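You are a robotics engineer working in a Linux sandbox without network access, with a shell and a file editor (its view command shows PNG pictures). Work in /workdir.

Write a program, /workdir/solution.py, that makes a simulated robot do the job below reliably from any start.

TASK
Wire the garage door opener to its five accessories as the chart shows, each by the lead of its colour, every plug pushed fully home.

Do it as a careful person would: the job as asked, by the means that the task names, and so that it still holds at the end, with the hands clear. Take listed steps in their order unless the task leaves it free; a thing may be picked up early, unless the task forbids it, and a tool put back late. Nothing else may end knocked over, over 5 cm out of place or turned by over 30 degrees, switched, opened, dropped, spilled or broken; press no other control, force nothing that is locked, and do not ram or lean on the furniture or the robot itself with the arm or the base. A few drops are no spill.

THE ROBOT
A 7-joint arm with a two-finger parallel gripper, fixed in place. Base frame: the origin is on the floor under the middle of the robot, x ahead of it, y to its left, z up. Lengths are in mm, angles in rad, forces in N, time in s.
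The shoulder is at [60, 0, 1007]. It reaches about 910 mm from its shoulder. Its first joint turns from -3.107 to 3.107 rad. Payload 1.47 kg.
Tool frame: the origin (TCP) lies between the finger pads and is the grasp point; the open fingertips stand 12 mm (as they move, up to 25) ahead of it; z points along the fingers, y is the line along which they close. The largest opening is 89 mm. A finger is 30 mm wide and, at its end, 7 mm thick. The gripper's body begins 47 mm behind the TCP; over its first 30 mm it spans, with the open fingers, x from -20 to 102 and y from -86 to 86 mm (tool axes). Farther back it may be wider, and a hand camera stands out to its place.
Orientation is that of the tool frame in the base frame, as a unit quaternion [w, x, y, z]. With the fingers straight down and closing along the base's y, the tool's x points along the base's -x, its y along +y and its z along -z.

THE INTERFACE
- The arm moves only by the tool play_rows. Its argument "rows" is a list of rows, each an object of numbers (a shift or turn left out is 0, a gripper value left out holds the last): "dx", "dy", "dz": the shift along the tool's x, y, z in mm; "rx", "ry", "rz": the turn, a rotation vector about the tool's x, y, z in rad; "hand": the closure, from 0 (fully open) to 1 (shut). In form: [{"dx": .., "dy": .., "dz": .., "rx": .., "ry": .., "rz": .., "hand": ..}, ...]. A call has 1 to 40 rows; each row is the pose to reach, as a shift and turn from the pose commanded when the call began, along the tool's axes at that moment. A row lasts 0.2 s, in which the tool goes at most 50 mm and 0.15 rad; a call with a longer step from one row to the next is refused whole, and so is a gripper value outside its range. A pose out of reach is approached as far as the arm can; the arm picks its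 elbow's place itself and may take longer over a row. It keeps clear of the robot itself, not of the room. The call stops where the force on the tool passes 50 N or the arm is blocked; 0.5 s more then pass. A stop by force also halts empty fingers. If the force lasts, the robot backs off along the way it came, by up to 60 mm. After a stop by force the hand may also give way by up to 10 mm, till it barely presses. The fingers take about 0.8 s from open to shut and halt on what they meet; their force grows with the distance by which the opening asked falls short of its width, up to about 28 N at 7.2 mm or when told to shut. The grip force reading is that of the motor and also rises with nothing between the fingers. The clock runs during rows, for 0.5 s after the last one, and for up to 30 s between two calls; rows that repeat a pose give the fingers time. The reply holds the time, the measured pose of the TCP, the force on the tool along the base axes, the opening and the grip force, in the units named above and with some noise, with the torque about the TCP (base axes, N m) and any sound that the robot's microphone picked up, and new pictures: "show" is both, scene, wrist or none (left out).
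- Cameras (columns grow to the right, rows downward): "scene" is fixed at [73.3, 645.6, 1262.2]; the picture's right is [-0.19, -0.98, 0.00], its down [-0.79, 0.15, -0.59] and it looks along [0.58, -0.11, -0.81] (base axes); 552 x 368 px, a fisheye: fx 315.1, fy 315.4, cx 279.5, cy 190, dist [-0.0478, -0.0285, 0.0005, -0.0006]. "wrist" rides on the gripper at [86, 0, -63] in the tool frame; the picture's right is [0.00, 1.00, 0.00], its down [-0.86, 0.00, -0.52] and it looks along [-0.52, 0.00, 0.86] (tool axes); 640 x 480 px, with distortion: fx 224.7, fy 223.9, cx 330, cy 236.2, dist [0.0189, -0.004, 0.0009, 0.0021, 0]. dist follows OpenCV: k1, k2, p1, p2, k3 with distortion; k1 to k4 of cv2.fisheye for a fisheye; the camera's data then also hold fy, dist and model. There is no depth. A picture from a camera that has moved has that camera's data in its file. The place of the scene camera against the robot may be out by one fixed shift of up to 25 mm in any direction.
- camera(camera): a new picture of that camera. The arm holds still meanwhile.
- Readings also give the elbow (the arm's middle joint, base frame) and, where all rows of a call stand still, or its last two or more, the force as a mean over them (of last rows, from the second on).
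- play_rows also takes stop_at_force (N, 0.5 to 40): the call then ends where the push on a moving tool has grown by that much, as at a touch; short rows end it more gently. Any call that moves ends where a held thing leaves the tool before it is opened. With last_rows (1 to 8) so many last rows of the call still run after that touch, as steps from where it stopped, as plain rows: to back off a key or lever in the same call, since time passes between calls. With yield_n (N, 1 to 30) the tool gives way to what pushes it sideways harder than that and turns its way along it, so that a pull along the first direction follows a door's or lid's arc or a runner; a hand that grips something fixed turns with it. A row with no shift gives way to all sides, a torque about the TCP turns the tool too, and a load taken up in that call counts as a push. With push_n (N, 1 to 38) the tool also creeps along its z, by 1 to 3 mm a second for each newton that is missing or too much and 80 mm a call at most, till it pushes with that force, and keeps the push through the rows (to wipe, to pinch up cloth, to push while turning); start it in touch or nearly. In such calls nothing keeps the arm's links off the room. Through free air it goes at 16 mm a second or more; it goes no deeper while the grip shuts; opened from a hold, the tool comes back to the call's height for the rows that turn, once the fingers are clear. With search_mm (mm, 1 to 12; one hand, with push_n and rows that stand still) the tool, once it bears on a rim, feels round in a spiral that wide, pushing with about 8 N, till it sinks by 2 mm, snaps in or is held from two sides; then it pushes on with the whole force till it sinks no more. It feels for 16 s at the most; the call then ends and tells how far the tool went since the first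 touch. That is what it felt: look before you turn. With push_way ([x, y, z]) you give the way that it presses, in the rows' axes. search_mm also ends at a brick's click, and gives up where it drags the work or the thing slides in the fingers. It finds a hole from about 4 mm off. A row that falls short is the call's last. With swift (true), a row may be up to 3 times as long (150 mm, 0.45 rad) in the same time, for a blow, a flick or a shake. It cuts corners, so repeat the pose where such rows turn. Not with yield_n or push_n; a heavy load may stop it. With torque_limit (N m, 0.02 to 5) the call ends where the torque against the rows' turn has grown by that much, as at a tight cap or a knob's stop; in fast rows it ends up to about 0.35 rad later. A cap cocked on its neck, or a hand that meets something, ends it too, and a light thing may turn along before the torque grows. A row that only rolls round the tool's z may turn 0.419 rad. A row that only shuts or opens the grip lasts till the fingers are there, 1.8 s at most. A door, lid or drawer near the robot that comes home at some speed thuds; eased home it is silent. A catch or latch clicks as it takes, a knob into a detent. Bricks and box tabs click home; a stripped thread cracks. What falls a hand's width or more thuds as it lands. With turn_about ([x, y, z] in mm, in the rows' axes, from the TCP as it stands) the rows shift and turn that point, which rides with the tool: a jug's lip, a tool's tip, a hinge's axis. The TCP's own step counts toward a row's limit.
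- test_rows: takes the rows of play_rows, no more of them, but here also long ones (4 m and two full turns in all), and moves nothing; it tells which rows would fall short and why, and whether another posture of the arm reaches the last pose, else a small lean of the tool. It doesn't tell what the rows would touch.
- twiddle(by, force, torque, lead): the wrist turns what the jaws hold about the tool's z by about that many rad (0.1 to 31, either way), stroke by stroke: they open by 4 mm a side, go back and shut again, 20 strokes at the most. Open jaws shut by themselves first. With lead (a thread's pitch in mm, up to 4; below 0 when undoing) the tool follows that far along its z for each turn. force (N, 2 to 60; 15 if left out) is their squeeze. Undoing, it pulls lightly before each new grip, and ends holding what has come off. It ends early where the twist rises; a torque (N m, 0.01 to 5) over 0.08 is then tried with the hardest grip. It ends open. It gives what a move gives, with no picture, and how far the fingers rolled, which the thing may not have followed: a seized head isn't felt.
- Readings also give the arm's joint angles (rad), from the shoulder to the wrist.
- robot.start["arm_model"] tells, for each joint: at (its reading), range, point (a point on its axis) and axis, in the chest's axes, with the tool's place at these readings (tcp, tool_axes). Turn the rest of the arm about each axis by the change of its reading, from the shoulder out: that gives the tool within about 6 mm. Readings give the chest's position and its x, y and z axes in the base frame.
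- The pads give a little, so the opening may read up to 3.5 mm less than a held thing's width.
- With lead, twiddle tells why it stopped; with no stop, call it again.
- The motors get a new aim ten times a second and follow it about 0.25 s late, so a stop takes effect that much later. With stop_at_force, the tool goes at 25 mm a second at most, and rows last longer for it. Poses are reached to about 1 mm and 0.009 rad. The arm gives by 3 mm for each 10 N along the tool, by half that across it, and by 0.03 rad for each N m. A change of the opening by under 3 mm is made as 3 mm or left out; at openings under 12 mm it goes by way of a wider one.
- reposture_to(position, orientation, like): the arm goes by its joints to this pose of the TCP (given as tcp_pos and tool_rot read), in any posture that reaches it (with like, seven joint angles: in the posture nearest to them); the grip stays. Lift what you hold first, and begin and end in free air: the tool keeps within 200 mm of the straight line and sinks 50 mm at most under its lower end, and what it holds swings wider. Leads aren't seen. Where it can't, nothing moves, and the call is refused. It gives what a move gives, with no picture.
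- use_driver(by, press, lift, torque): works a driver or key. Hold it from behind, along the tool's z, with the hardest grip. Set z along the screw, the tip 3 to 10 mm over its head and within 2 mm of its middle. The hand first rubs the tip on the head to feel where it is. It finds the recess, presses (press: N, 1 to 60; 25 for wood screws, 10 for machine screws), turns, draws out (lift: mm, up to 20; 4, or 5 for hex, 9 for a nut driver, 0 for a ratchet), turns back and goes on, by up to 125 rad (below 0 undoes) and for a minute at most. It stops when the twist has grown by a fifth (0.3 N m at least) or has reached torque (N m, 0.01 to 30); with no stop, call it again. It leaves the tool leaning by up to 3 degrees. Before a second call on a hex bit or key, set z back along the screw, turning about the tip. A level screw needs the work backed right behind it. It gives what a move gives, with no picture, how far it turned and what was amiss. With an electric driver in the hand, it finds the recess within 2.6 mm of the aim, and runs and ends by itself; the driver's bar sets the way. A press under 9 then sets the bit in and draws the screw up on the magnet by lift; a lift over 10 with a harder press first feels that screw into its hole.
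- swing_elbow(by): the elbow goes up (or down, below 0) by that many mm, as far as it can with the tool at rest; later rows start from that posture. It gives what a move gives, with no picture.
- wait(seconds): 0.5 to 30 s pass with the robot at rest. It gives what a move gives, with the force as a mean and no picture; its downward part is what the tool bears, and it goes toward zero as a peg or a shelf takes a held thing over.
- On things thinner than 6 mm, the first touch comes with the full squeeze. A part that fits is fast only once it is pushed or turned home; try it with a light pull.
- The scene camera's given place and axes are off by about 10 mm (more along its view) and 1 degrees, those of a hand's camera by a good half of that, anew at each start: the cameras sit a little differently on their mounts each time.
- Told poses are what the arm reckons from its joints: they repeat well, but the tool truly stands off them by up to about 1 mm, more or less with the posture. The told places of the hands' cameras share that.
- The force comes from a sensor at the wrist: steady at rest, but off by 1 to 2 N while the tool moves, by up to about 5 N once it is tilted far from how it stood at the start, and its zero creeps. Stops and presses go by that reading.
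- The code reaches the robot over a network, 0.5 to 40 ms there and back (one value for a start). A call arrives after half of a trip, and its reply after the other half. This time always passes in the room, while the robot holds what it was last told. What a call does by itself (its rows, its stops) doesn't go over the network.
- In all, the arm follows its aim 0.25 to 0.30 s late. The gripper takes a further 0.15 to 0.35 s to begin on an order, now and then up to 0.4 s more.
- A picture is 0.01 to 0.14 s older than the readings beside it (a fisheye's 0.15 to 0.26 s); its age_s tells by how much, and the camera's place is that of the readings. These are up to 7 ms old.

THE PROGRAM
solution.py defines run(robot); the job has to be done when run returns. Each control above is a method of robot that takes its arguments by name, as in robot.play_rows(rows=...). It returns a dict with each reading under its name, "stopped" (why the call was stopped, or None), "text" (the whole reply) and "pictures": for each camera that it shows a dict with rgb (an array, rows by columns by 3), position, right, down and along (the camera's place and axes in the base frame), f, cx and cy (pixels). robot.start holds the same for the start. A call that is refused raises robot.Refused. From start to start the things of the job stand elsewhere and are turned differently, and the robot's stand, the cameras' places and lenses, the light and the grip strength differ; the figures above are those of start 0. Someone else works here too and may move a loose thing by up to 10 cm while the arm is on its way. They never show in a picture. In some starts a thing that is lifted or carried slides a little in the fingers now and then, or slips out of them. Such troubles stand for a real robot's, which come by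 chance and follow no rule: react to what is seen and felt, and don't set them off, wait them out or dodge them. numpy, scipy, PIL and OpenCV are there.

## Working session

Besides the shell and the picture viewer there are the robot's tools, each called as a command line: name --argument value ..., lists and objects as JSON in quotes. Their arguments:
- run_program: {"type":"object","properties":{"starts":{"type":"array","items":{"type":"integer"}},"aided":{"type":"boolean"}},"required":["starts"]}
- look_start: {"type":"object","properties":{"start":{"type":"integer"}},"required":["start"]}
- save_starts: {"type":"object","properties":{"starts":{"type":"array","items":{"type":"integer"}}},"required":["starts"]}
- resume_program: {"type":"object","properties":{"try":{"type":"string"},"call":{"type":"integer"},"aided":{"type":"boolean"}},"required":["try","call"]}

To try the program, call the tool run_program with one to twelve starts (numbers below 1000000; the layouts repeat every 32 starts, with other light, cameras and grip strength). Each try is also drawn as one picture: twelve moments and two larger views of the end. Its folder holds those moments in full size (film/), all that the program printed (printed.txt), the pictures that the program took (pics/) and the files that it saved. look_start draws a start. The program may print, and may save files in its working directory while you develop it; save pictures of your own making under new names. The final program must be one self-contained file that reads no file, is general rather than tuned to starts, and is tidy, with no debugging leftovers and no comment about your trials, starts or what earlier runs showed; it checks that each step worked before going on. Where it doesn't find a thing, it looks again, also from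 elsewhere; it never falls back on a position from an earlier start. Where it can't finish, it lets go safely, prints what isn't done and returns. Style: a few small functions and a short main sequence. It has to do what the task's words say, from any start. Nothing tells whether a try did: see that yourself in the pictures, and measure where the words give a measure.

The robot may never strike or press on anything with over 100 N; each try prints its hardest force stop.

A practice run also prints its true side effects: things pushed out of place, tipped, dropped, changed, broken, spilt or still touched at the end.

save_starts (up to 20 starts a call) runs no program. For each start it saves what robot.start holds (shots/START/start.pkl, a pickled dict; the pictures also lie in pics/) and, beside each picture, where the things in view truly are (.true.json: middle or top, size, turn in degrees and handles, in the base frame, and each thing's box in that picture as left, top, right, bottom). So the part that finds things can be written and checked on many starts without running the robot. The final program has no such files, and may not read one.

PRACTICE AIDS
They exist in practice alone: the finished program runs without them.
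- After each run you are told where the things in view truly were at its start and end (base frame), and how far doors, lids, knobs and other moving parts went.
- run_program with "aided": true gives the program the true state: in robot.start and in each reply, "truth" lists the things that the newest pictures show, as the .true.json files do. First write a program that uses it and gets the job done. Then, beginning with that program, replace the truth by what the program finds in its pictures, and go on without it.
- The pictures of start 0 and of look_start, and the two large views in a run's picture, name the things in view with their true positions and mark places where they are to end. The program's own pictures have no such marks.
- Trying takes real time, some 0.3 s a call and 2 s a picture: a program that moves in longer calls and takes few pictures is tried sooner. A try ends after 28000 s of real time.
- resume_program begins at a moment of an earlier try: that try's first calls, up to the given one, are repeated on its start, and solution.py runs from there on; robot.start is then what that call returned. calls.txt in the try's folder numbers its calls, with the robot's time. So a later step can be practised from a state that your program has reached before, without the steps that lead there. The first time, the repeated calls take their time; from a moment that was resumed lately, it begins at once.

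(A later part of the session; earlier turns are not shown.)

```bash
cd /workdir; ls; wc -l src/*.py dev/*.py; cat dev/mk.sh; cat dev/run.py; ls runs | tail -30
```

```text
__pycache__
dev
gprof.pkl
hand.pkl
pics
prof.pkl
prof2.pkl
runs
shots
solution.py
src
src_v10
src_v8
start0
view
   70 src/10_head.py
  149 src/20_arm.py
   47 src/30_view.py
   88 src/40_row.py
   30 src/45_survey.py
  102 src/50_plugs.py
  180 src/60_grasp.py
  147 src/70_insert.py
  193 src/80_main.py
   40 dev/ba1.py
   35 dev/base.py
   24 dev/cam.py
   35 dev/devhead.py
   16 dev/e1.py
   36 dev/e2.py
   69 dev/e3.py
   20 dev/e4.py
   25 dev/ev.py
   18 dev/hand_data.py
   22 dev/kin.py
   23 dev/lib.py
   16 dev/mosaic.py
   18 dev/plan.py
   30 dev/row.py
   18 dev/run.py
   22 dev/run_look.py
   19 dev/sheet.py
   42 dev/sum.py
   30 dev/t.py
   12 dev/t2.py
   20 dev/t3.py
   24 dev/t4.py
   36 dev/t5.py
   12 dev/t6.py
 1668 total
#!/bin/bash
cd /workdir && cat src/[0-8]*.py dev/devhead.py $1 > solution.py && python3 -m py_compile solution.py && date
FORCED = ('press', 'skew')
RB = None
def TAG(*a): RB.tag = ' '.join(a)
def CALL(): return RB.n
def BENCH(b):
    RB.log[0]['bench'] = b.values.copy(); RB.bench = b
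    D('bench', b.mount[:3], b.origin, np.degrees(b.yaw), len(b.sightings))
def TRUE(arm, held, colour):
    if not RB.truth: return ''
    P = [(np.array(t['centre']) + (t['size'][2] / 2 - TIP[colour] - 17.0) * axes(np.radians(t['yaw'] + 90))[0], t['yaw'], t['tilt']) for t in RB.truth if t['name'] == colour + ' plug']
    if not P: return ''
    c = arm.position + arm.rotation @ held; p = min(P, key=lambda p: np.linalg.norm(p[0] - c)); b = RB.bench
    return 'true', (np.array([b.ahead, b.left, UP]) @ (p[0] - c)).round(1), round(np.degrees(wrap(np.radians(p[1] + 90) - b.yaw))), p[2]
def run(robot):
    global RB
    RB = Rec(robot)
    try: main(RB)
    finally: RB.save()
010_start42
010_start43
010_start44
010_start45
010_start46
010_start47
011_start33
011_start37
011_start42
011_start43
011_start45
011_start47
011_start48
011_start49
011_start50
011_start51
011_start52
011_start53
012_start64
012_start65
012_start66
012_start67
012_start68
012_start69
012_start70
012_start71
012_start72
012_start73
012_start74
012_start75
```

```bash
cd /workdir; cat src/10_head.py src/20_arm.py src/30_view.py
```

```text
"""Wire the garage door opener to its five accessories, using the hand camera and the force sensor."""
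import itertools

import cv2
import numpy as np
from scipy.optimize import least_squares, minimize
from scipy.spatial.transform import Rotation

UP = np.array([0.0, 0.0, 1.0])

# The equipment, in mm. Sockets lie in one row; their places count leftward from port 3.
BENCH_HEIGHT = 740.0  # a first guess for the search; it is measured afterwards
SOCKET_HEIGHT = 50.0
SOCKETS = {  # name: place, width and height of the opening
    "port 1": (90, 4.5, 4.5), "port 2": (45, 13, 9), "port 3": (0, 13, 9),
    "port 4": (-45, 6.5, 6.5), "port 5": (-90, 4.5, 4.5),
    "beam sender": (300, 4.5, 4.5), "wall control": (200, 13, 9), "entry keypad": (-190, 13, 9),
    "backup battery": (-287, 6.5, 6.5), "beam receiver": (-378, 4.5, 4.5),
}
CHART = {
    "yellow": ("port 1", "beam sender"), "blue": ("port 2", "entry keypad"),
    "white": ("port 3", "wall control"), "red": ("port 4", "backup battery"),
    "green": ("port 5", "beam receiver"),
}
LANES = {  # the places between which a lead's second plug waits, so that no other cable comes to hang over it
    "yellow": (225, 260), "blue": (-8, 8), "white": (90, 160), "red": (-245, -80), "green": (-343, -323),
}
ORDER = [  # a socket that comes up again has its lead's lane checked once more
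    "beam receiver", "backup battery", "wall control", "port 2", "beam receiver", "port 4",
    "wall control", "entry keypad", "beam sender", "port 3", "port 1", "port 5",
]
HOME, LOOSE = "home", "not pushed home"  # the states of a plug in a socket
COLOURS = {name: colour for colour, names in CHART.items() for name in names}
TIP = {"yellow": 12.0, "blue": 11.0, "white": 11.0, "red": 8.0, "green": 12.0}
HUES = {  # log(red / green) and log(blue / green), less those of the wood
    "wood": (0.02, 0.0), "yellow": (-0.03, -0.52), "blue": (-0.5, 0.78), "white": (-0.18, 0.3),
    "red": (0.65, 0.3), "green": (-0.65, 0.0),
}
BODY, THICK, SLEEVE = 28.0, 15.0, 10.5  # a plug's body: its length, its width and height; its cable sleeve's width
TILT = 0.26  # the fingers lean toward the plug's tip, which keeps the hand off the devices
OPENING = 24.0  # narrow, so that no cable gets in beside a plug
GRIP_BACK = 12.0  # from the middle of a plug's body to the TCP
STANDOFF = 42.0  # from a plug's body to the front, where the socket shows beyond the plug
CLEAR = 150.0  # a height for the TCP above all cables and devices
CAMERA = np.array([86.0, 0.0, -63.0])  # in the tool frame
FINGER_EDGE = np.array([-15.0, 0.0, 24.5])  # the fingertips' leading edge, likewise


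def pose_of(reply):
    return np.array(reply["tcp_pos"], float), Rotation.from_quat(np.roll(reply["tool_rot"], -1)).as_matrix()


def axes(yaw):
    """The level directions ahead and to the left for this heading."""
    return np.array([np.cos(yaw), np.sin(yaw), 0.0]), np.array([-np.sin(yaw), np.cos(yaw), 0.0])


def turn(vector):
    return Rotation.from_rotvec(vector).as_matrix()


def attitude(yaw, tilt=0.0):
    """Fingers down and leaning ahead by tilt, camera behind them."""
    ahead, left = axes(yaw)
    return np.column_stack([-ahead, left, -UP]) @ turn([0, -tilt, 0])


def wrap(angle):
    return (angle + np.pi) % (2 * np.pi) - np.pi


class Kinematics:
    """The arm's model, used to pick postures from which a whole sequence of poses can be reached."""

    def __init__(self, start):
        model, chest = start["arm_model"], np.array(start["chest position"])
        self.zero, self.limits = np.array(model["at"]), np.array(model["range"])
        self.points, self.axes = np.array(model["point"]) + chest, np.array(model["axis"])
        self.tcp, self.tool = np.array(model["tcp"]) + chest, np.array(model["tool_axes"]).T

    def forward(self, joints):
        rotation, shift, directions, points = np.eye(3), np.zeros(3), [], []
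        for axis, point, step in zip(self.axes, self.points, turn(self.axes * (joints - self.zero)[:, None])):
            directions.append(rotation @ axis)
            points.append(rotation @ point + shift)
            shift, rotation = shift + rotation @ (point - step @ point), rotation @ step
        tcp = rotation @ self.tcp + shift
        return tcp, rotation @ self.tool, np.c_[np.cross(directions, tcp - points) / 300, directions].T

    def solve(self, position, rotation, joints):
        for _ in range(40):
            tcp, tool, jacobian = self.forward(joints)
            error = np.r_[(position - tcp) / 300, Rotation.from_matrix(rotation @ tool.T).as_rotvec()]
            if np.linalg.norm(error) < 0.003:
                return joints
            step = jacobian.T @ np.linalg.solve(jacobian @ jacobian.T + 1e-3 * np.eye(6), error)
            joints = joints + step * min(1, 0.3 / abs(step).max())
        return None

    def nearer(self, position, radius):
        """The position, drawn in to this distance from the arm's upright axis."""
        outward = (position - self.points[0]) * [1, 1, 0]
        return position - outward * max(0, 1 - radius / np.linalg.norm(outward))

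    def strain(self, joints, poses):
        """How awkward it is to go through the poses from these joints: 0 is ideal, 10 and more impossible."""
        course, here = [joints], self.forward(joints)[:2]
        for pose in poses:
            for between in interpolate(here, pose, 50, 0.2):
                course.append(self.solve(*between, course[-1]))
                if course[-1] is None:
                    return 100.0
            here = pose
        course = np.array(course)
        room = min((course - self.limits[:, 0]).min(), (self.limits[:, 1] - course).min(), course[:, 3].min() - 0.5)
        swing = abs(course[:, 2]).max()
        return 30 * max(0.3 - room, 0) + swing + 10 * (room < 0 or swing > 1.5)

    def posture(self, poses):
        """The least strain for the poses, and the joints at the first pose that give it."""
        position, rotation = poses[0]
        bearing = np.arctan2(*(position - self.points[0])[1::-1])
        wrist = bearing - np.arctan2(-rotation[0, 1], rotation[1, 1]) - np.pi
        options = [(100.0, None)]
        for swing in (0, -0.4, 0.4, -0.7, 0.7, -1.0, 1.0, -1.3, 1.3):
            seed = [bearing + swing, 0.35 + 0.3 * swing ** 2, -swing, 2.0, 0.8 * swing, 0.6, wrist - 0.5 * swing]
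            for flipped in (0, 1):
                joints = self.solve(position, rotation, seed + flipped * np.array([0, 0.3, 0, -0.5, np.pi, -1.2, np.pi]))
                if joints is not None:
                    options.append((self.strain(wrap(joints), poses[1:]) + 0.5 * flipped, wrap(joints)))
        return min(options, key=lambda option: option[0])


def interpolate(begin, end, step, angle):
    """Evenly spaced poses after begin, up to end."""
    shift, spin = end[0] - begin[0], Rotation.from_matrix(begin[1].T @ end[1]).as_rotvec()
    count = int(max(1, np.ceil(np.linalg.norm(shift) / step), np.ceil(np.linalg.norm(spin) / angle)))
    return [(begin[0] + shift * i / count, begin[1] @ turn(spin * i / count)) for i in range(1, count + 1)]


def raised(pose, height):
    return np.r_[pose[0][:2], max(pose[0][2], height)], pose[1]


class Arm:
    """Moves in the base frame. Keeps the last reply, the measured pose and the commanded one (aim)."""

    def __init__(self, robot):
        self.robot, self.kinematics, self.sounds = robot, Kinematics(robot.start), []
        self.read(robot.start, resync=True)

    def read(self, reply, resync=False):
        self.reply, (self.position, self.rotation) = reply, pose_of(reply)
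        self.force = np.array(reply.get("mean force", reply["contact_force"]), float)
        self.joints, self.width = np.array(reply["joint angles"]), reply["gripper_width"]
        self.stopped = reply["stopped"] is not None or "out of reach" in reply["text"]
        self.sounds += [sound for sound in ("snap", "pop") if sound in str(reply.get("heard"))]
        if resync or self.stopped:
            self.aim = self.position, self.rotation

    def move(self, position=None, rotation=None, via=(), opening=None, step=45.0, rest=0, **options):
        """Go straight to a pose, by way of the poses in via; step is the distance per row, rest the rows at the end."""
        goal = self.aim[0] if position is None else position, self.aim[1] if rotation is None else rotation
        corners = [self.aim, *via, goal]
        poses = [pose for pair in zip(corners, corners[1:]) for pose in interpolate(*pair, step, 0.13)] + [goal] * rest
        hand = {} if opening is None else {"hand": float(1 - opening / 88.0)}
        while poses:
            batch, poses, (origin, frame) = poses[:40], poses[40:], self.aim
            rows = [np.r_[frame.T @ (p - origin), Rotation.from_matrix(frame.T @ r).as_rotvec()] for p, r in batch]
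            rows = [dict(zip(("dx", "dy", "dz", "rx", "ry", "rz"), row.tolist()), **hand) for row in rows]
            self.aim = batch[-1]
            self.read(self.robot.play_rows(rows=rows, **options))
            if self.stopped:
                return False
        return True

    def settle(self, position, rotation):
        """Go to a pose in free air, and take out what error remains."""
        self.move(position, rotation, step=15, rest=1)
        for _ in range(2):
            error, twist = position - self.position, rotation @ self.rotation.T
            if np.linalg.norm(error) > 0.3 or Rotation.from_matrix(twist).magnitude() > 0.008:
                self.move(self.aim[0] + error, twist @ self.aim[1], rest=1)
                self.aim = self.aim if np.linalg.norm(error) < 1 else (position, rotation)

    def prepare(self, poses, clear):
        """Go to the first pose, in a posture that also reaches the others; clear is a height above all things."""
        position, rotation = poses[0]
        above = raised(poses[0], clear)
        present = self.kinematics.strain(self.joints, [raised(self.aim, clear), above, *poses])
        for radius in (500, 430):
            high = self.kinematics.nearer(raised(above, clear + 110)[0], radius)
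            strain, joints = self.kinematics.posture([(high, rotation), above, *poses])
            if present < min(strain + (0.5 if poses[1:] else 4), 10):
                return self.move(position, rotation, via=[raised(self.aim, clear), above])
            if strain >= 10:
                return False
            self.move(self.kinematics.nearer(np.r_[self.aim[0][:2], high[2]], radius), via=[raised(self.aim, clear)])
            if self.reposture(high, rotation, joints):
                return self.move(position, rotation, via=[above])
            present = np.inf
        return False

    def reposture(self, position, rotation, joints, splits=2):
        """Change to these joints; where the robot finds no way, go there in halves."""
        quaternion = np.roll(Rotation.from_matrix(rotation).as_quat(), 1)
        try:
            self.read(self.robot.reposture_to(position=position.tolist(), orientation=quaternion.tolist(),
                                              like=joints.tolist()), resync=True)
            return not self.stopped
        except self.robot.Refused:
            middle, spot = (self.joints + joints) / 2, (self.position + position) / 2 + 40 * UP
            return bool(splits) and self.reposture(spot, self.kinematics.forward(middle)[1], middle, splits - 1) \
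                and self.reposture(position, rotation, joints, splits - 1)

    def look(self, mount):
        self.move(rest=0, show="wrist")
        return View(self.reply, mount)


class View:
    """A picture of the hand camera, with the pose it was taken from."""

    def __init__(self, reply, mount):
        data = reply["pictures"]["wrist"]
        self.rgb = data["rgb"].astype(np.float32)
        self.grey = np.log(self.rgb.mean(2) + 10)
        self.lens = data["f"], data["fy"], data["cx"], data["cy"], *data["dist"]
        self.tcp, self.tool = pose_of(reply)
        self.told = self.tcp + self.tool @ CAMERA, np.column_stack([data["right"], data["down"], data["along"]])
        self.correct(mount)

    def correct(self, mount):
        """Apply the shift and turn by which the camera really sits off its told place."""
        position, rotation = self.told
        self.position, self.rotation = position + rotation @ mount[:3], rotation @ turn(mount[3:])

    def project(self, points):
        fx, fy, cx, cy, k1, k2, p1, p2, k3 = self.lens
        local = (points - self.position) @ self.rotation
        x, y = (local[..., i] / np.maximum(local[..., 2], 1e-3) for i in (0, 1))
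        r2 = np.minimum(x * x + y * y, 5.0)
        gain = 1 + r2 * (k1 + r2 * (k2 + r2 * k3))
        return np.stack([cx + fx * (x * gain + 2 * p1 * x * y + p2 * (r2 + 2 * x * x)),
                         cy + fy * (y * gain + 2 * p2 * x * y + p1 * (r2 + 2 * y * y))], -1)

    def sample(self, image, points):
        """The image's values at a 2-D array of points in the room; 0 outside the picture."""
        pixels = self.project(points).astype(np.float32)
        return cv2.remap(image, pixels[..., 0], pixels[..., 1], cv2.INTER_LINEAR)


def grid(centre, down, across, height, width, step):
    """Points on a plane around centre, as a 2-D array."""
    rows, columns = (np.arange(-round(size / step / 2), round(size / step / 2) + 1) * step for size in (height, width))
    return centre + rows[:, None, None] * down + columns[:, None] * across


def correlate(image, pattern, floor):
    """Normalised correlation that fades where the image has less contrast than floor."""
    pattern = np.float32((pattern - pattern.mean()) / pattern.std() / pattern.size)
    box = np.full_like(pattern, 1 / pattern.size)
    fit, mean, power = (cv2.matchTemplate(a, b, cv2.TM_CCORR)
                        for a, b in ((image, pattern), (image, box), (image ** 2, box)))
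    return fit / np.sqrt(np.maximum(power - mean ** 2, 0) + floor ** 2)
```

```bash
cd /workdir; cat src/40_row.py src/45_survey.py
```

```text
def find_opener(view, step=2.5):
    """The best match for the opener's front (pale strip and number tags on a dark face): score, port 3, heading."""
    grey = cv2.GaussianBlur(view.grey, (0, 0), 0.8)
    heights = BENCH_HEIGHT + SOCKET_HEIGHT + np.array([-26, -9, 9, 21, 35, 46])
    places = np.arange(-117.5, 118, step)
    strip = abs(places) < 112.5
    tags = strip & (abs((places + 22.5) % 45 - 22.5) < 10)
    pattern = np.array([0 * strip, strip, strip, tags, tags, 0 * strip], float)
    depths, sides = np.arange(350, 850, step), np.arange(-550, 550, step)
    best = (-1.0, None, None)
    for yaw in np.radians(np.arange(-45, 91, 2.5)):
        ahead, left = axes(yaw)
        points = depths[:, None, None, None] * ahead + heights[:, None, None] * UP + sides[:, None] * left
        score = correlate(view.sample(grey, points.reshape(-1, len(sides), 3)), pattern, 0.15)[::len(heights)]
        i, j = np.unravel_index(score.argmax(), score.shape)
        if score[i, j] > best[0]:
            port = depths[i] * ahead + sides[j + len(places) // 2] * left + (BENCH_HEIGHT + SOCKET_HEIGHT) * UP
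            best = (score[i, j], port, yaw)
    return best


def find_hole(view, name, guess, yaw, reach, margin=4.5, step=0.25):
    """The middle of a socket's dark opening on the plane of the fronts, within reach of guess; or None."""
    _, width, height = SOCKETS[name]
    _, left = axes(yaw)
    shape = grid(np.zeros(2), np.array([1.0, 0]), np.array([0, 1.0]), height + 2 * margin, width + 2 * margin, step)
    inside = np.linalg.norm(shape / [height / 2, width / 2], ord=2 if width == height else np.inf, axis=-1) < 1
    pattern = -cv2.GaussianBlur(np.float32(inside), (0, 0), 0.6 / step)
    points = grid(guess, UP, left, height + 2 * (margin + reach), width + 2 * (margin + reach), step)
    patch = np.exp(view.sample(view.grey, points))
    score = correlate(patch / np.percentile(patch, 70), pattern, 0.03)
    i, j = np.unravel_index(score.argmax(), score.shape)
    if score[i, j] < 0.75 or not (0 < i < score.shape[0] - 1 and 0 < j < score.shape[1] - 1):
        return None
    hole = patch[i:i + len(pattern), j:j + pattern.shape[1]]
    dark = np.clip((0.85 - hole / np.median(hole[~inside])) / 0.3, 0, 1) * cv2.dilate(np.uint8(inside), np.ones((11, 11)))
    if not dark.any():
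        return None
    return np.average(points[i:i + len(pattern), j:j + pattern.shape[1]].reshape(-1, 3), 0, dark.ravel())


class Bench:
    """The row of sockets and the camera's true mount, fitted together to all sightings of the sockets."""

    def __init__(self, port, yaw):
        self.first = np.r_[np.zeros(6), port, yaw, [place for place, _, _ in SOCKETS.values()]]
        self.doubt = np.r_[5, 5, 10, [0.01] * 3, [20] * 3, 0.1, [0.05] * 5, [0.5] * 5]
        self.sightings, self.felt = [], False
        self.adopt(self.first)

    def adopt(self, values):
        self.values, self.mount, self.origin, self.yaw = values, values[:6], values[6:9], values[9]
        self.ahead, self.left = axes(self.yaw)
        self.sockets = dict(zip(SOCKETS, self.origin + values[10:, None] * self.left))
        self.level = self.origin[2] - SOCKET_HEIGHT

    def feel(self, level):
        """Take the bench's height from a touch, which tells it better than the pictures do."""
        self.first[8], self.doubt[8], self.felt = level + SOCKET_HEIGHT, 0.05, True
        self.fit()

    def point(self, back, place, height):
        """So far back from the fronts, left of port 3 and above the bench."""
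        return self.origin - back * self.ahead + place * self.left + (height - SOCKET_HEIGHT) * UP

    def locate(self, point):
        """The reverse of point."""
        return (point - self.origin + SOCKET_HEIGHT * UP) @ np.array([-self.ahead, self.left, UP]).T

    def sight(self, view, reach):
        view.correct(self.mount)
        near = [name for name, socket in self.sockets.items() if np.linalg.norm(socket - view.position) < 380]
        holes = {name: find_hole(view, name, self.sockets[name], self.yaw, reach) for name in near}
        self.sightings += [(view, name, view.project(hole)) for name, hole in holes.items() if hole is not None]

    def misfit(self, values):
        self.adopt(values)
        for view in {view for view, _, _ in self.sightings}:
            view.correct(self.mount)
        errors = [view.project(self.sockets[name]) - pixel for view, name, pixel in self.sightings]
        return np.r_[np.ravel(errors) / 0.5, (values - self.first) / self.doubt]

    def fit(self):
        """Returns the typical error in pixels."""
        result = least_squares(self.misfit, self.values, loss="soft_l1", x_scale=self.doubt)
        return np.median(abs(self.misfit(result.x)[:-len(self.first)])) * 0.5 if self.sightings else np.inf


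def survey(arm):
    """Find the row of devices and calibrate the camera on its sockets."""
    view = View(arm.reply, np.zeros(6))
    for bearing in (0.6, 0.2, 1.1, -0.3, 0.8, 0.4):
        score, port, yaw = find_opener(view)
        bench = calibrate(arm, Bench(port, yaw)) if score > 0.68 else None
        if bench:
            return bench
        arm.prepare([(350 * axes(bearing)[0] + 1060 * UP, attitude(bearing - 0.3, 0.2))], clear=1060)
        view = arm.look(np.zeros(6))
    return None


def calibrate(arm, bench):
    """Look at the sockets from several sides; returns the fitted bench, or None if they don't fit."""
    views = []
    for back, place, height, yaw, tilt in ((120, 0, 150, 0, 0.45), (100, 180, 130, 0.55, 0.4), (100, 230, 130, -0.2, 0.15),
                                           (90, 60, 120, -0.7, 0.5), (100, -230, 130, -0.45, 0.45)):
        arm.prepare([(bench.point(back, place, height), attitude(bench.yaw + yaw, tilt))], clear=bench.level + 150 if views else 1000)
        views.append(arm.look(bench.mount))
        bench.sight(views[-1], 16)
        if len(bench.sightings) < 3:
            return None
        bench.fit()
    bench.sightings = []
    for view in views:
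        bench.sight(view, 3)
    return bench if bench.fit() < 0.4 and {name for _, name, _ in bench.sightings} == set(SOCKETS) else None
```

```bash
cd /workdir; cat src/50_plugs.py
```

```text
def paint(view, bench):
    """For each colour, how surely each pixel shows it (0 to 1); colours are judged against the bench's wood."""
    light = np.log(cv2.GaussianBlur(view.rgb, (0, 0), 0.7) + 4)
    spots = grid(bench.point(130, bench.locate(view.position)[1], 0), bench.ahead, bench.left, 220, 400, 4)
    wood = view.sample(light, spots).reshape(-1, 3)
    light -= np.median(wood[wood[:, 1] > 0], 0)
    hue = light[..., [0, 2]] - light[..., 1:2]
    distance = np.array([np.linalg.norm(hue - np.float32(value), axis=-1) for value in HUES.values()])
    share = np.exp((distance.min(0) - distance) / 0.05)
    shares = dict(zip(HUES, share / share.sum(0)))
    shares["white"] *= 1 - cv2.dilate(shares["blue"], np.ones((3, 3)))  # blue blurred with wood looks white
    return shares


class Plug:
    """A plug on the bench: the middle of its body, the heading of its tip, and how well it matched."""

    def __init__(self, colour, centre, yaw, score=0.0):
        self.colour, self.centre, self.yaw, self.score = colour, centre, wrap(yaw), score
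        self.ahead, self.left = axes(yaw)

    def points(self, local):
        """Points given along the plug, to its left and above its middle."""
        return self.centre + local @ np.array([self.ahead, self.left, UP])


def strip(begin, end, sides, height):
    """Points in a plug's own frame, in lines along it."""
    return np.array([[(x, y, height) for y in sides] for x in np.arange(begin, end + 0.1, 2.0)])


def outline(colour):
    """Probes around a plug's middle: on the plug, and beside it."""
    nose = TIP[colour] * (colour == "white")  # a white plug's metal tip looks like the plug itself
    on = strip(-12, 12, (-5.5, -2, 2, 5.5), 7.5), strip(-26, -16, (-1.5, 1.5), 2), strip(16, 12 + nose, (-3, 3), 3)
    beside = (strip(-14, 14, (-9.5, 9.5), 0), strip(-26, -16, (-7.5, 7.5), 0),
              strip(16 + nose, 20 + nose, (-6, -3, 0, 3, 6), 0))
    return [np.concatenate([part.reshape(-1, 3) for part in parts]) for parts in (on, beside)]


def refine(view, own, evidence, plug):
    """The best fit near a plug's pose. Of a probe beside it, either the upper or the lower end is in view."""
    on, beside = outline(plug.colour)
    beside = beside + np.array([UP, -UP])[:, None] * THICK / 2

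    def moved(change):
        return Plug(plug.colour, plug.centre + np.r_[change[:2], 0], plug.yaw + change[2] / 20)

    def misfit(change):
        trial = moved(change)
        spill = view.sample(own, trial.points(beside)).min(0).mean()
        return 1.5 * spill - view.sample(evidence, trial.points(on[None])).mean()

    fit = minimize(misfit, np.zeros(3), method="Nelder-Mead",
                   options=dict(initial_simplex=np.r_[np.zeros((1, 3)), 2 * np.eye(3)], xatol=0.05, fatol=1e-3))
    plug = moved(fit.x)
    cord, beyond = (view.sample(own, plug.points(strip(x, x + 10, np.arange(-9, 10, 1.5), -2))).max(1).mean()
                    for x in (-42, 32))
    plug.score = -0.8 * fit.fun + 0.2 * (cord - beyond)
    return plug


def find_plugs(view, shares, colour, bench, around, reach):
    """The loose plugs of a colour within reach of a point, best match first."""
    evidence, step, half = shares[colour] - shares["wood"], 2.0, 16
    points = grid(np.r_[around[:2], bench.level + 11], *axes(0), *[2 * (reach + half * step)] * 2, step)
    plan, yaws, scores = view.sample(evidence, points), np.radians(np.arange(0, 360, 10)), []
    for yaw in yaws:
        pattern = np.zeros((2 * half + 1,) * 2, np.float32)
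        for local, weight in zip(outline(colour), (0.5, -0.5)):
            spots = Plug(colour, np.zeros(3), yaw).points(local * (1.1 if weight < 0 else 1))[:, :2]
            np.add.at(pattern, tuple(np.clip(np.round(spots / step).astype(int) + half, 0, 2 * half).T), weight / len(local))
        scores.append(cv2.matchTemplate(plan, pattern, cv2.TM_CCORR))
    points, scores = points[half:-half, half:-half], np.array(scores)
    best = scores.max(0) * ((bench.origin - points) @ bench.ahead > 15)
    plugs = []
    while best.max() > 0.35 and len(plugs) < 4:
        i, j = np.unravel_index(best.argmax(), best.shape)
        centre, yaw = np.r_[points[i, j, :2], bench.level + THICK / 2], yaws[scores[:, i, j].argmax()]
        plug = max((refine(view, shares[colour], evidence, Plug(colour, centre, yaw + flip)) for flip in (0, np.pi)),
                   key=lambda plug: plug.score + 0.03 * plug.ahead @ bench.ahead)
        offsets = points - plug.centre
        best[i, j] = best[(abs(offsets @ plug.ahead) < 36) & (abs(offsets @ plug.left) < 13)] = 0
        if 18 < bench.locate(plug.centre)[0] < 300 and all(np.linalg.norm(plug.centre - other.centre) > 13 for other in plugs):
            plugs.append(plug)
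    return sorted(plugs, key=lambda plug: -plug.score)



def trace(view, shares, plug):
    """Poses along a plug's cable, from its sleeve on, each heading toward the plug."""
    course = [Plug(plug.colour, plug.points(np.array([-BODY, 0, -4.5])), plug.yaw)]
    while len(course) < 28:
        bends, last = np.linspace(-0.5, 0.5, 11), course[-1]
        rays = np.array([last.centre - np.outer((3, 6, 9, 12, 15), axes(last.yaw + bend)[0]) for bend in bends])
        fit = view.sample(shares[plug.colour], rays).mean(1) - 0.1 * abs(bends)
        if fit.max() < 0.15:
            break
        course.append(Plug(plug.colour, rays[fit.argmax(), 1], last.yaw + bends[fit.argmax()]))
    return course
```

```bash
cd /workdir; cat src/60_grasp.py
```

```text
def hand_corners(opening):
    """The corners of the fingertips and of the gripper's body, in the tool frame."""
    return (np.array([(x, side * (opening / 2 + 7), 24.5) for x in (-15, 15) for side in (-1, 1)]),
            np.array([(x, side * (opening / 2 + 45), -47) for x in (-20, 102) for side in (-1, 1)]))


def finger_drop(rotation):
    """How far the fingertips stand below the TCP."""
    return -(hand_corners(OPENING)[0] @ rotation[2]).min()


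class Grip:
    """The fingers at both sides of a thing on the bench, their tips just off it, the TCP this far behind its middle.

    Fingers that come down with a skew turn the thing in line with them as they shut.
    """

    def __init__(self, bench, thing, tilt, skew=0.0, behind=GRIP_BACK):
        self.bench, self.tilt, self.skew = bench, tilt, skew
        self.rotation, self.opening = attitude(thing.yaw + skew, tilt), OPENING + 35 * abs(np.sin(skew))
        spot = thing.centre - behind * axes(thing.yaw + skew)[0]
        self.position = np.r_[spot[:2], bench.level + finger_drop(self.rotation) + 1]
        self.pose = self.position, self.rotation

    def clears_devices(self, shift=0):
        fingers, body = (self.bench.locate(self.position + shift + corners @ self.rotation.T)[:, 0]
                         for corners in hand_corners(self.opening))
        return fingers.min() > 12 and body.min() > 6

    def clutter(self, sights, depth, shift=0):
        """The area of cable in the fingers' way, down to a depth below the TCP. A spot counts if all sights show cable."""
        half = self.opening / 2
        down, across, sides = np.arange(-30, depth + 1, 3.0), np.arange(-17, 18, 2.0), np.arange(-half - 9, half + 10, 2.0)
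        local = np.stack(np.meshgrid(across, sides, down, indexing="ij"), -1).reshape(1, -1, 3)
        points, under = self.position + shift + local @ self.rotation.T, abs(local[..., 1]) > half - 2
        taken = [view.sample(others, points) + under * view.sample(own, points) for view, others, own in sights]
        return (np.min(taken, 0) > 0.5).reshape(-1, len(down)).any(1).sum() * 4.0


def obstacles(view, shares, plug):
    """Where a picture shows cables other than the plug's own, and where it shows its own cable."""
    box = np.array([(x, y, z) for x in (-BODY, BODY) for y in (-10, 10) for z in (-8, 9)])
    outside = np.ones_like(view.grey)
    cv2.fillConvexPoly(outside, cv2.convexHull(view.project(plug.points(box)).round().astype(np.int32)), 0)
    masks = {colour: shares[colour] * (outside if colour in ("white", plug.colour) else 1) for colour in CHART}
    own = masks.pop(plug.colour)
    return view, sum(masks.values()), own


def choose_entry(sights, plug, grip):
    """The shift from the grip to the nearest place where the fingers can come down beside other cables."""
    sights = [obstacles(*sight, plug) for sight in sights]
    shifts = [x * plug.ahead + y * plug.left for x in range(-80, 61, 10) for y in (0, -25, 25, -40, 40, -55, 55)]

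    def cost(shift):
        return (max(grip.clutter(sights, 15, shift) - 12, 0) + 0.3 * np.linalg.norm(shift)
                + 15 * (abs(shift @ plug.left) > 1) + 10 * shift.any())
    return min((shift for shift in shifts if not shift.any() or grip.clears_devices(shift)), key=cost)


def clear_spot(sight, bench, plug, lane):
    """Where to lay a plug down: in the lane, near by and away from cables."""
    view, others, own = obstacles(*sight, plug)
    spots = [Plug(plug.colour, bench.point(back, place, THICK / 2), bench.yaw)
             for back in range(90, 151, 10) for place in np.linspace(lane[0] + 5, lane[1] - 5, 9)]

    def cost(spot):
        footprint = spot.points(strip(-44, 32, np.arange(-26, 27, 2.0), -2))
        return 4 * view.sample(others + 0.5 * own, footprint).sum() + 0.5 * np.linalg.norm(spot.centre - plug.centre)
    return min(spots, key=cost)


def touch_down(arm, position):
    """Come down at a grip's position till the fingertips touch; returns the height of what they touched."""
    axis = arm.aim[1][:, 2]
    if arm.move(position + 8 * UP, via=[(position - 65 * axis, arm.aim[1])], step=10, stop_at_force=6):
        arm.move(position - 6 * UP, step=1.5, stop_at_force=3)
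    touched = arm.position[2] - finger_drop(arm.rotation)
    arm.settle(np.r_[position[:2], arm.position[2] + 1], arm.aim[1])
    return touched


def take(arm, bench, plug, grip, entry):
    """Shut the fingers on a plug, pushing cables aside on the way from the entry. Tells whether they hold it."""
    position, rotation = grip.pose
    arm.move(position + entry - 90 * rotation[:, 2], rotation, opening=grip.opening)
    if abs(entry @ plug.left) > 1:
        over = position + (THICK + 1) * UP
        arm.move(over + entry, via=[(position + entry - 65 * rotation[:, 2], rotation)], step=10, stop_at_force=6)
        arm.move(position, via=[(over, rotation)], step=5, stop_at_force=5)
    else:
        touched = touch_down(arm, position + entry)
        D('  touched', touched, touched - bench.level)  #D
        if touched - bench.level > 8:
            return False
        if entry.any():
            arm.move(np.r_[position[:2], arm.aim[0][2]], step=5, stop_at_force=6)
        elif not grip.skew and touched - bench.level < (-0.5 if bench.felt else 3):
            bench.feel(touched)
    TAG('grip', plug.colour)  #D
    arm.move(opening=0, rest=1)
    SHOW(arm)  #D
    D('  width', arm.width, arm.reply['gripper_force'])  #D
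    if arm.width > THICK + 1.2:  # a cable lies beside the plug: grip above it
        arm.move(opening=grip.opening + 4, rest=1)
        arm.move(np.r_[arm.aim[0][:2], position[2] + 5.5], rest=1)
        arm.move(opening=0, rest=1)
        D('  width', arm.width, arm.reply['gripper_force'])  #D
    return abs(arm.width - THICK) < 1.2


def let_go(arm, bench):
    """Open and rise clear. A cable that catches on a finger is given slack, so that it can slip off."""
    arm.move(opening=max(OPENING, arm.width + 6), rest=1)
    for limit in (5, 5, 10, 20, 40):
        away = arm.aim[0] - 60 * arm.aim[1][:, 2], arm.aim[1]
        if arm.move(*raised(away, bench.level + 200), via=[away], step=20, stop_at_force=limit):
            break
        D('  snag', bench.locate(arm.position), arm.force, str(arm.reply['stopped'])[:50])  #D
        TAG('snag'); SHOW(arm)  #D
        if np.linalg.norm(arm.force) > 1.5:
            arm.move(arm.position + 35 * arm.force / np.linalg.norm(arm.force), step=10, stop_at_force=5)


def route(bench, start, held, target, tilt, height):
    """Poses that carry a held plug up to a height, across and down to the target."""
    rotation = attitude(target.yaw, tilt)
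    end = target.centre - rotation @ held
    top = bench.level + height - (rotation @ held)[2]
    lifted = np.r_[start[0][:2], top] - max(0, 75 - bench.locate(start[0])[0]) * bench.ahead
    return [(lifted, start[1]), (np.r_[end[:2], top], rotation), (end, rotation)]


def carry(arm, poses):
    """Tells whether the plug got there, unhindered and still in the fingers."""
    *via, end = poses
    return arm.move(*end, via=via, step=15, stop_at_force=8) and abs(arm.width - THICK) < 2


def lay_down(arm, bench, held, spot, tilt, height):
    """Carry the held plug over a spot, lower it till it bears on something, and let go."""
    above = Plug(spot.colour, spot.centre + 12 * UP, spot.yaw)
    carry(arm, route(bench, arm.aim, held, above, tilt, height))
    if arm.width > 3:
        floor = bench.level + finger_drop(arm.rotation) + 1
        arm.move(np.r_[arm.aim[0][:2], floor], step=3, stop_at_force=3)
    D('  laid', bench.locate(arm.position + arm.rotation @ held), arm.width, arm.reply['stopped'])  #D
    let_go(arm, bench)


def tug(arm, bench, sight, plug, lane):
    """Draw a plug that is hard to grip into the open by its cable, which also turns it toward the devices."""
    sights, options = [obstacles(*sight, plug)], []
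    for index, spot in list(enumerate(trace(*sight, plug)))[2:]:
        for skew in (0, -0.5, 0.5, np.pi, np.pi - 0.5, np.pi + 0.5):
            grip = Grip(bench, spot, 0.0, skew, behind=0)
            if grip.clears_devices():
                awkward = 4 * abs(index - 6) + 30 * abs(np.sin(skew)) + 20 * abs(wrap(spot.yaw + skew - bench.yaw))
                options.append((grip.clutter(sights, 24) + awkward, grip))
    for _, grip in sorted(options, key=lambda option: option[0])[:24:3]:
        position, rotation = grip.pose
        back, place, height = bench.locate(position)
        back, place = np.clip(back, 110, 170), place + np.clip(np.clip(place, *lane) - place, -70, 70)
        poses = [(position + 20 * UP, rotation), (bench.point(back, place, height + 20), attitude(bench.yaw)),
                 (bench.point(back + 55, place, height + 6), attitude(bench.yaw))]
        if arm.prepare([(position + 100 * UP, rotation), grip.pose, *poses], bench.level + CLEAR):
            arm.move(opening=grip.opening)
            touched = touch_down(arm, position)
            TAG('tug', plug.colour)  #D
            arm.move(opening=0, rest=1)
            SHOW(arm)  #D
            D('  tug', bench.locate(position)[:2].round(), 'cost', _, 'touch', touched - bench.level, 'w', arm.width)  #D
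            if 1 < arm.width < 7:
                arm.move(*poses[-1], via=poses[:-1], step=8, stop_at_force=5)
                D('  tugged', arm.stopped)  #D
            let_go(arm, bench)
            return
    D('  no tug', len(options))  #D
```

```bash
cd /workdir; cat src/70_insert.py
```

```text
class Mating:
    """Pushes a plug into a socket by feel; held is the middle of the plug's body in the tool frame."""

    def __init__(self, arm, bench, socket, held, gap):
        self.arm, self.socket, self.held = arm, socket, held
        self.frame, self.rotation = np.array([bench.ahead, bench.left, UP]), arm.aim[1]
        self.tare, self.mark = arm.force, len(arm.sounds)
        arm.settle(socket - (gap + BODY / 2) * bench.ahead - self.rotation @ held, self.rotation)
        self.lag = arm.aim[0] - arm.position

    @property
    def gap(self):
        """From the plug's body to the front, as long as the plug doesn't slide in the fingers."""
        return (self.socket - self.arm.position - self.arm.rotation @ self.held) @ self.frame[0] - BODY / 2

    @property
    def push(self):
        """The force on the plug: ahead, to the left and up."""
        return self.frame @ (self.tare - self.arm.force)

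    @property
    def snapped(self):
        return self.arm.sounds[self.mark:][-1:] == ["snap"]

    def shift(self, ahead, left=0.0, up=0.0):
        self.arm.move(self.arm.aim[0] + [ahead, left, up] @ self.frame, step=1.5, rest=2)

    def advance(self, force, gap):
        """Go in till the plug snaps home or this force or gap is reached. Side loads would jam it, so they go first."""
        waited = False
        prof = []  #D
        for _ in range(30):
            ahead, *aside = self.push
            if self.snapped or ahead > force or self.gap < gap:
                break
            waited = ahead > 8 and np.linalg.norm(aside) > 2.5 and not waited
            self.shift(0 if waited else 5 if ahead < 2 else 2.5, *np.clip(aside, -5, 5) * -0.3)
            prof.append(f'{self.gap:.1f}:{self.push[0]:.0f},{self.push[1]:.0f},{self.push[2]:.0f}')  #D
        D('  push', ' '.join(prof), 'SNAP' if self.snapped else 'no snap')  #D

    def ease(self):
        self.arm.move(self.arm.position + self.lag, self.rotation, step=3, rest=2)

    def search(self):
        """Feel for the hole from its rim, then set the tool straight again about the plug's front."""
        self.ease()
        self.arm.move(rest=2, push_n=10, search_mm=6, push_way=(self.rotation.T @ self.frame[0]).tolist())
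        self.arm.aim = self.arm.position, self.arm.rotation
        front = self.held + self.rotation.T @ self.frame[0] * BODY / 2
        self.arm.move(self.arm.position + (self.arm.rotation - self.rotation) @ front, self.rotation, rest=2)
        D('  searched', self.gap, self.push, self.frame @ (self.arm.position + self.arm.rotation @ self.held - self.socket))  #D

    def caught(self):
        """Whether the tip is in the hole: it then resists a shift to either side."""
        self.ease()
        self.shift(0, 2.5)
        left = self.push[1]
        self.shift(0, -5)
        right = self.push[1]
        self.shift(0, 2.5)
        D('  caught', left, right)  #D
        return left - right > 2.2

    def finish(self):
        """Close what gap the snap has left, and take the load off the plug."""
        if self.snapped:
            self.shift(1.5)
            D('  more', self.gap, self.push)  #D
        self.ease()
        D('  eased', self.gap, self.push)  #D
        return self.snapped


def press_pose(bench, socket):
    """The pose that has the fingertips' leading edge a little behind a plug that sits loosely in this socket."""
    rotation = attitude(bench.yaw, TILT)
    return socket - (BODY + 15) * bench.ahead - 2 * UP - rotation @ FINGER_EDGE, rotation


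def press(arm, bench, socket):
    """Push a plug that sits in its socket home from behind, with the fingers round its sleeve. Returns its state."""
    position, rotation = press_pose(bench, socket)
    held = FINGER_EDGE + rotation.T @ (BODY / 2 * bench.ahead + 2 * UP)
    if not any(arm.move(position, rotation, opening=OPENING, step=10, stop_at_force=6) for _ in range(2)):
        D('  press blocked')  #D
        return LOOSE
    arm.move(opening=SLEEVE, rest=2)
    TAG('press'); SHOW(arm)  #D
    mating = Mating(arm, bench, socket, held, 15)
    mating.advance(39, -3)
    D('  pressed', mating.gap)  #D
    firm, gap = mating.push[0] > 20, mating.gap
    return HOME if mating.finish() or firm and gap < 0.3 else LOOSE


def rear_rise(view, bench, centre):
    """How much higher than expected the lower rear edge of a held plug shows against the bright bench."""
    rises, sides = np.arange(14, -12, -0.25), np.linspace(3.5, 6, 6)
    edge = centre - BODY / 2 * bench.ahead - THICK / 2 * UP
    left, right = (np.median(view.sample(view.grey, edge + rises[:, None, None] * UP + side * sides[:, None] * bench.left), 1)
                   for side in (1, -1))
    light = np.minimum(left, right)
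    bright = (light > np.median(light[:14]) + 0.35) & (rises < 12)
    return rises[bright.argmax()] - 1.4 if bright.any() else 0.0


def level_plug(arm, bench, view, held):
    """Tilt the tool if the held plug points down. Returns its middle in the tool frame, or None if it sits too far back."""
    centre = arm.aim[0] + arm.aim[1] @ held
    rise = rear_rise(view, bench, centre)
    D('  rise', rise)  #D
    if rise > 2.5:
        pitch = min(0.045 * rise, 0.4)
        held, rotation = held + arm.aim[1].T @ UP * pitch * BODY / 2, arm.aim[1] @ turn([0, -pitch, 0])
        arm.move(centre - rotation @ held, rotation, step=10, rest=2, stop_at_force=8)
        D('  levelled', np.degrees(pitch), arm.stopped)  #D
        TAG('level'); SHOW(arm)  #D
    return None if rise < -4.5 or arm.stopped else held


def insert(arm, bench, name, held):
    """Push the plug that is held before a socket into it. Returns its state there, or None if it didn't go in."""
    socket, tip = bench.sockets[name], TIP[COLOURS[name]]
    colour = COLOURS[name]; TAG('standoff', colour, name)  #D
    view = arm.look(bench.mount)
    hole = find_hole(view, name, socket, bench.yaw, 3)
    D('  hole', None if hole is None else bench.locate(hole) - bench.locate(socket), 'w', arm.width, 'F', arm.force, TRUE(arm, held, colour))  #D
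    if hole is not None:
        socket = socket + (hole - socket) @ bench.left * bench.left
    held = level_plug(arm, bench, view, held)
    if held is None:
        return None
    mating = Mating(arm, bench, socket, held, tip + 3)
    mating.advance(11, tip - 3)
    if not mating.snapped and mating.gap > tip - 3:
        mating.search()
        if not mating.snapped and mating.gap > tip - 2 and not mating.caught():
            return None
    mating.advance(LIMIT(36), -3)
    if mating.finish():
        return HOME
    if not mating.caught():
        return None
    arm.move(opening=OPENING, rest=1)
    return press(arm, bench, socket)
```

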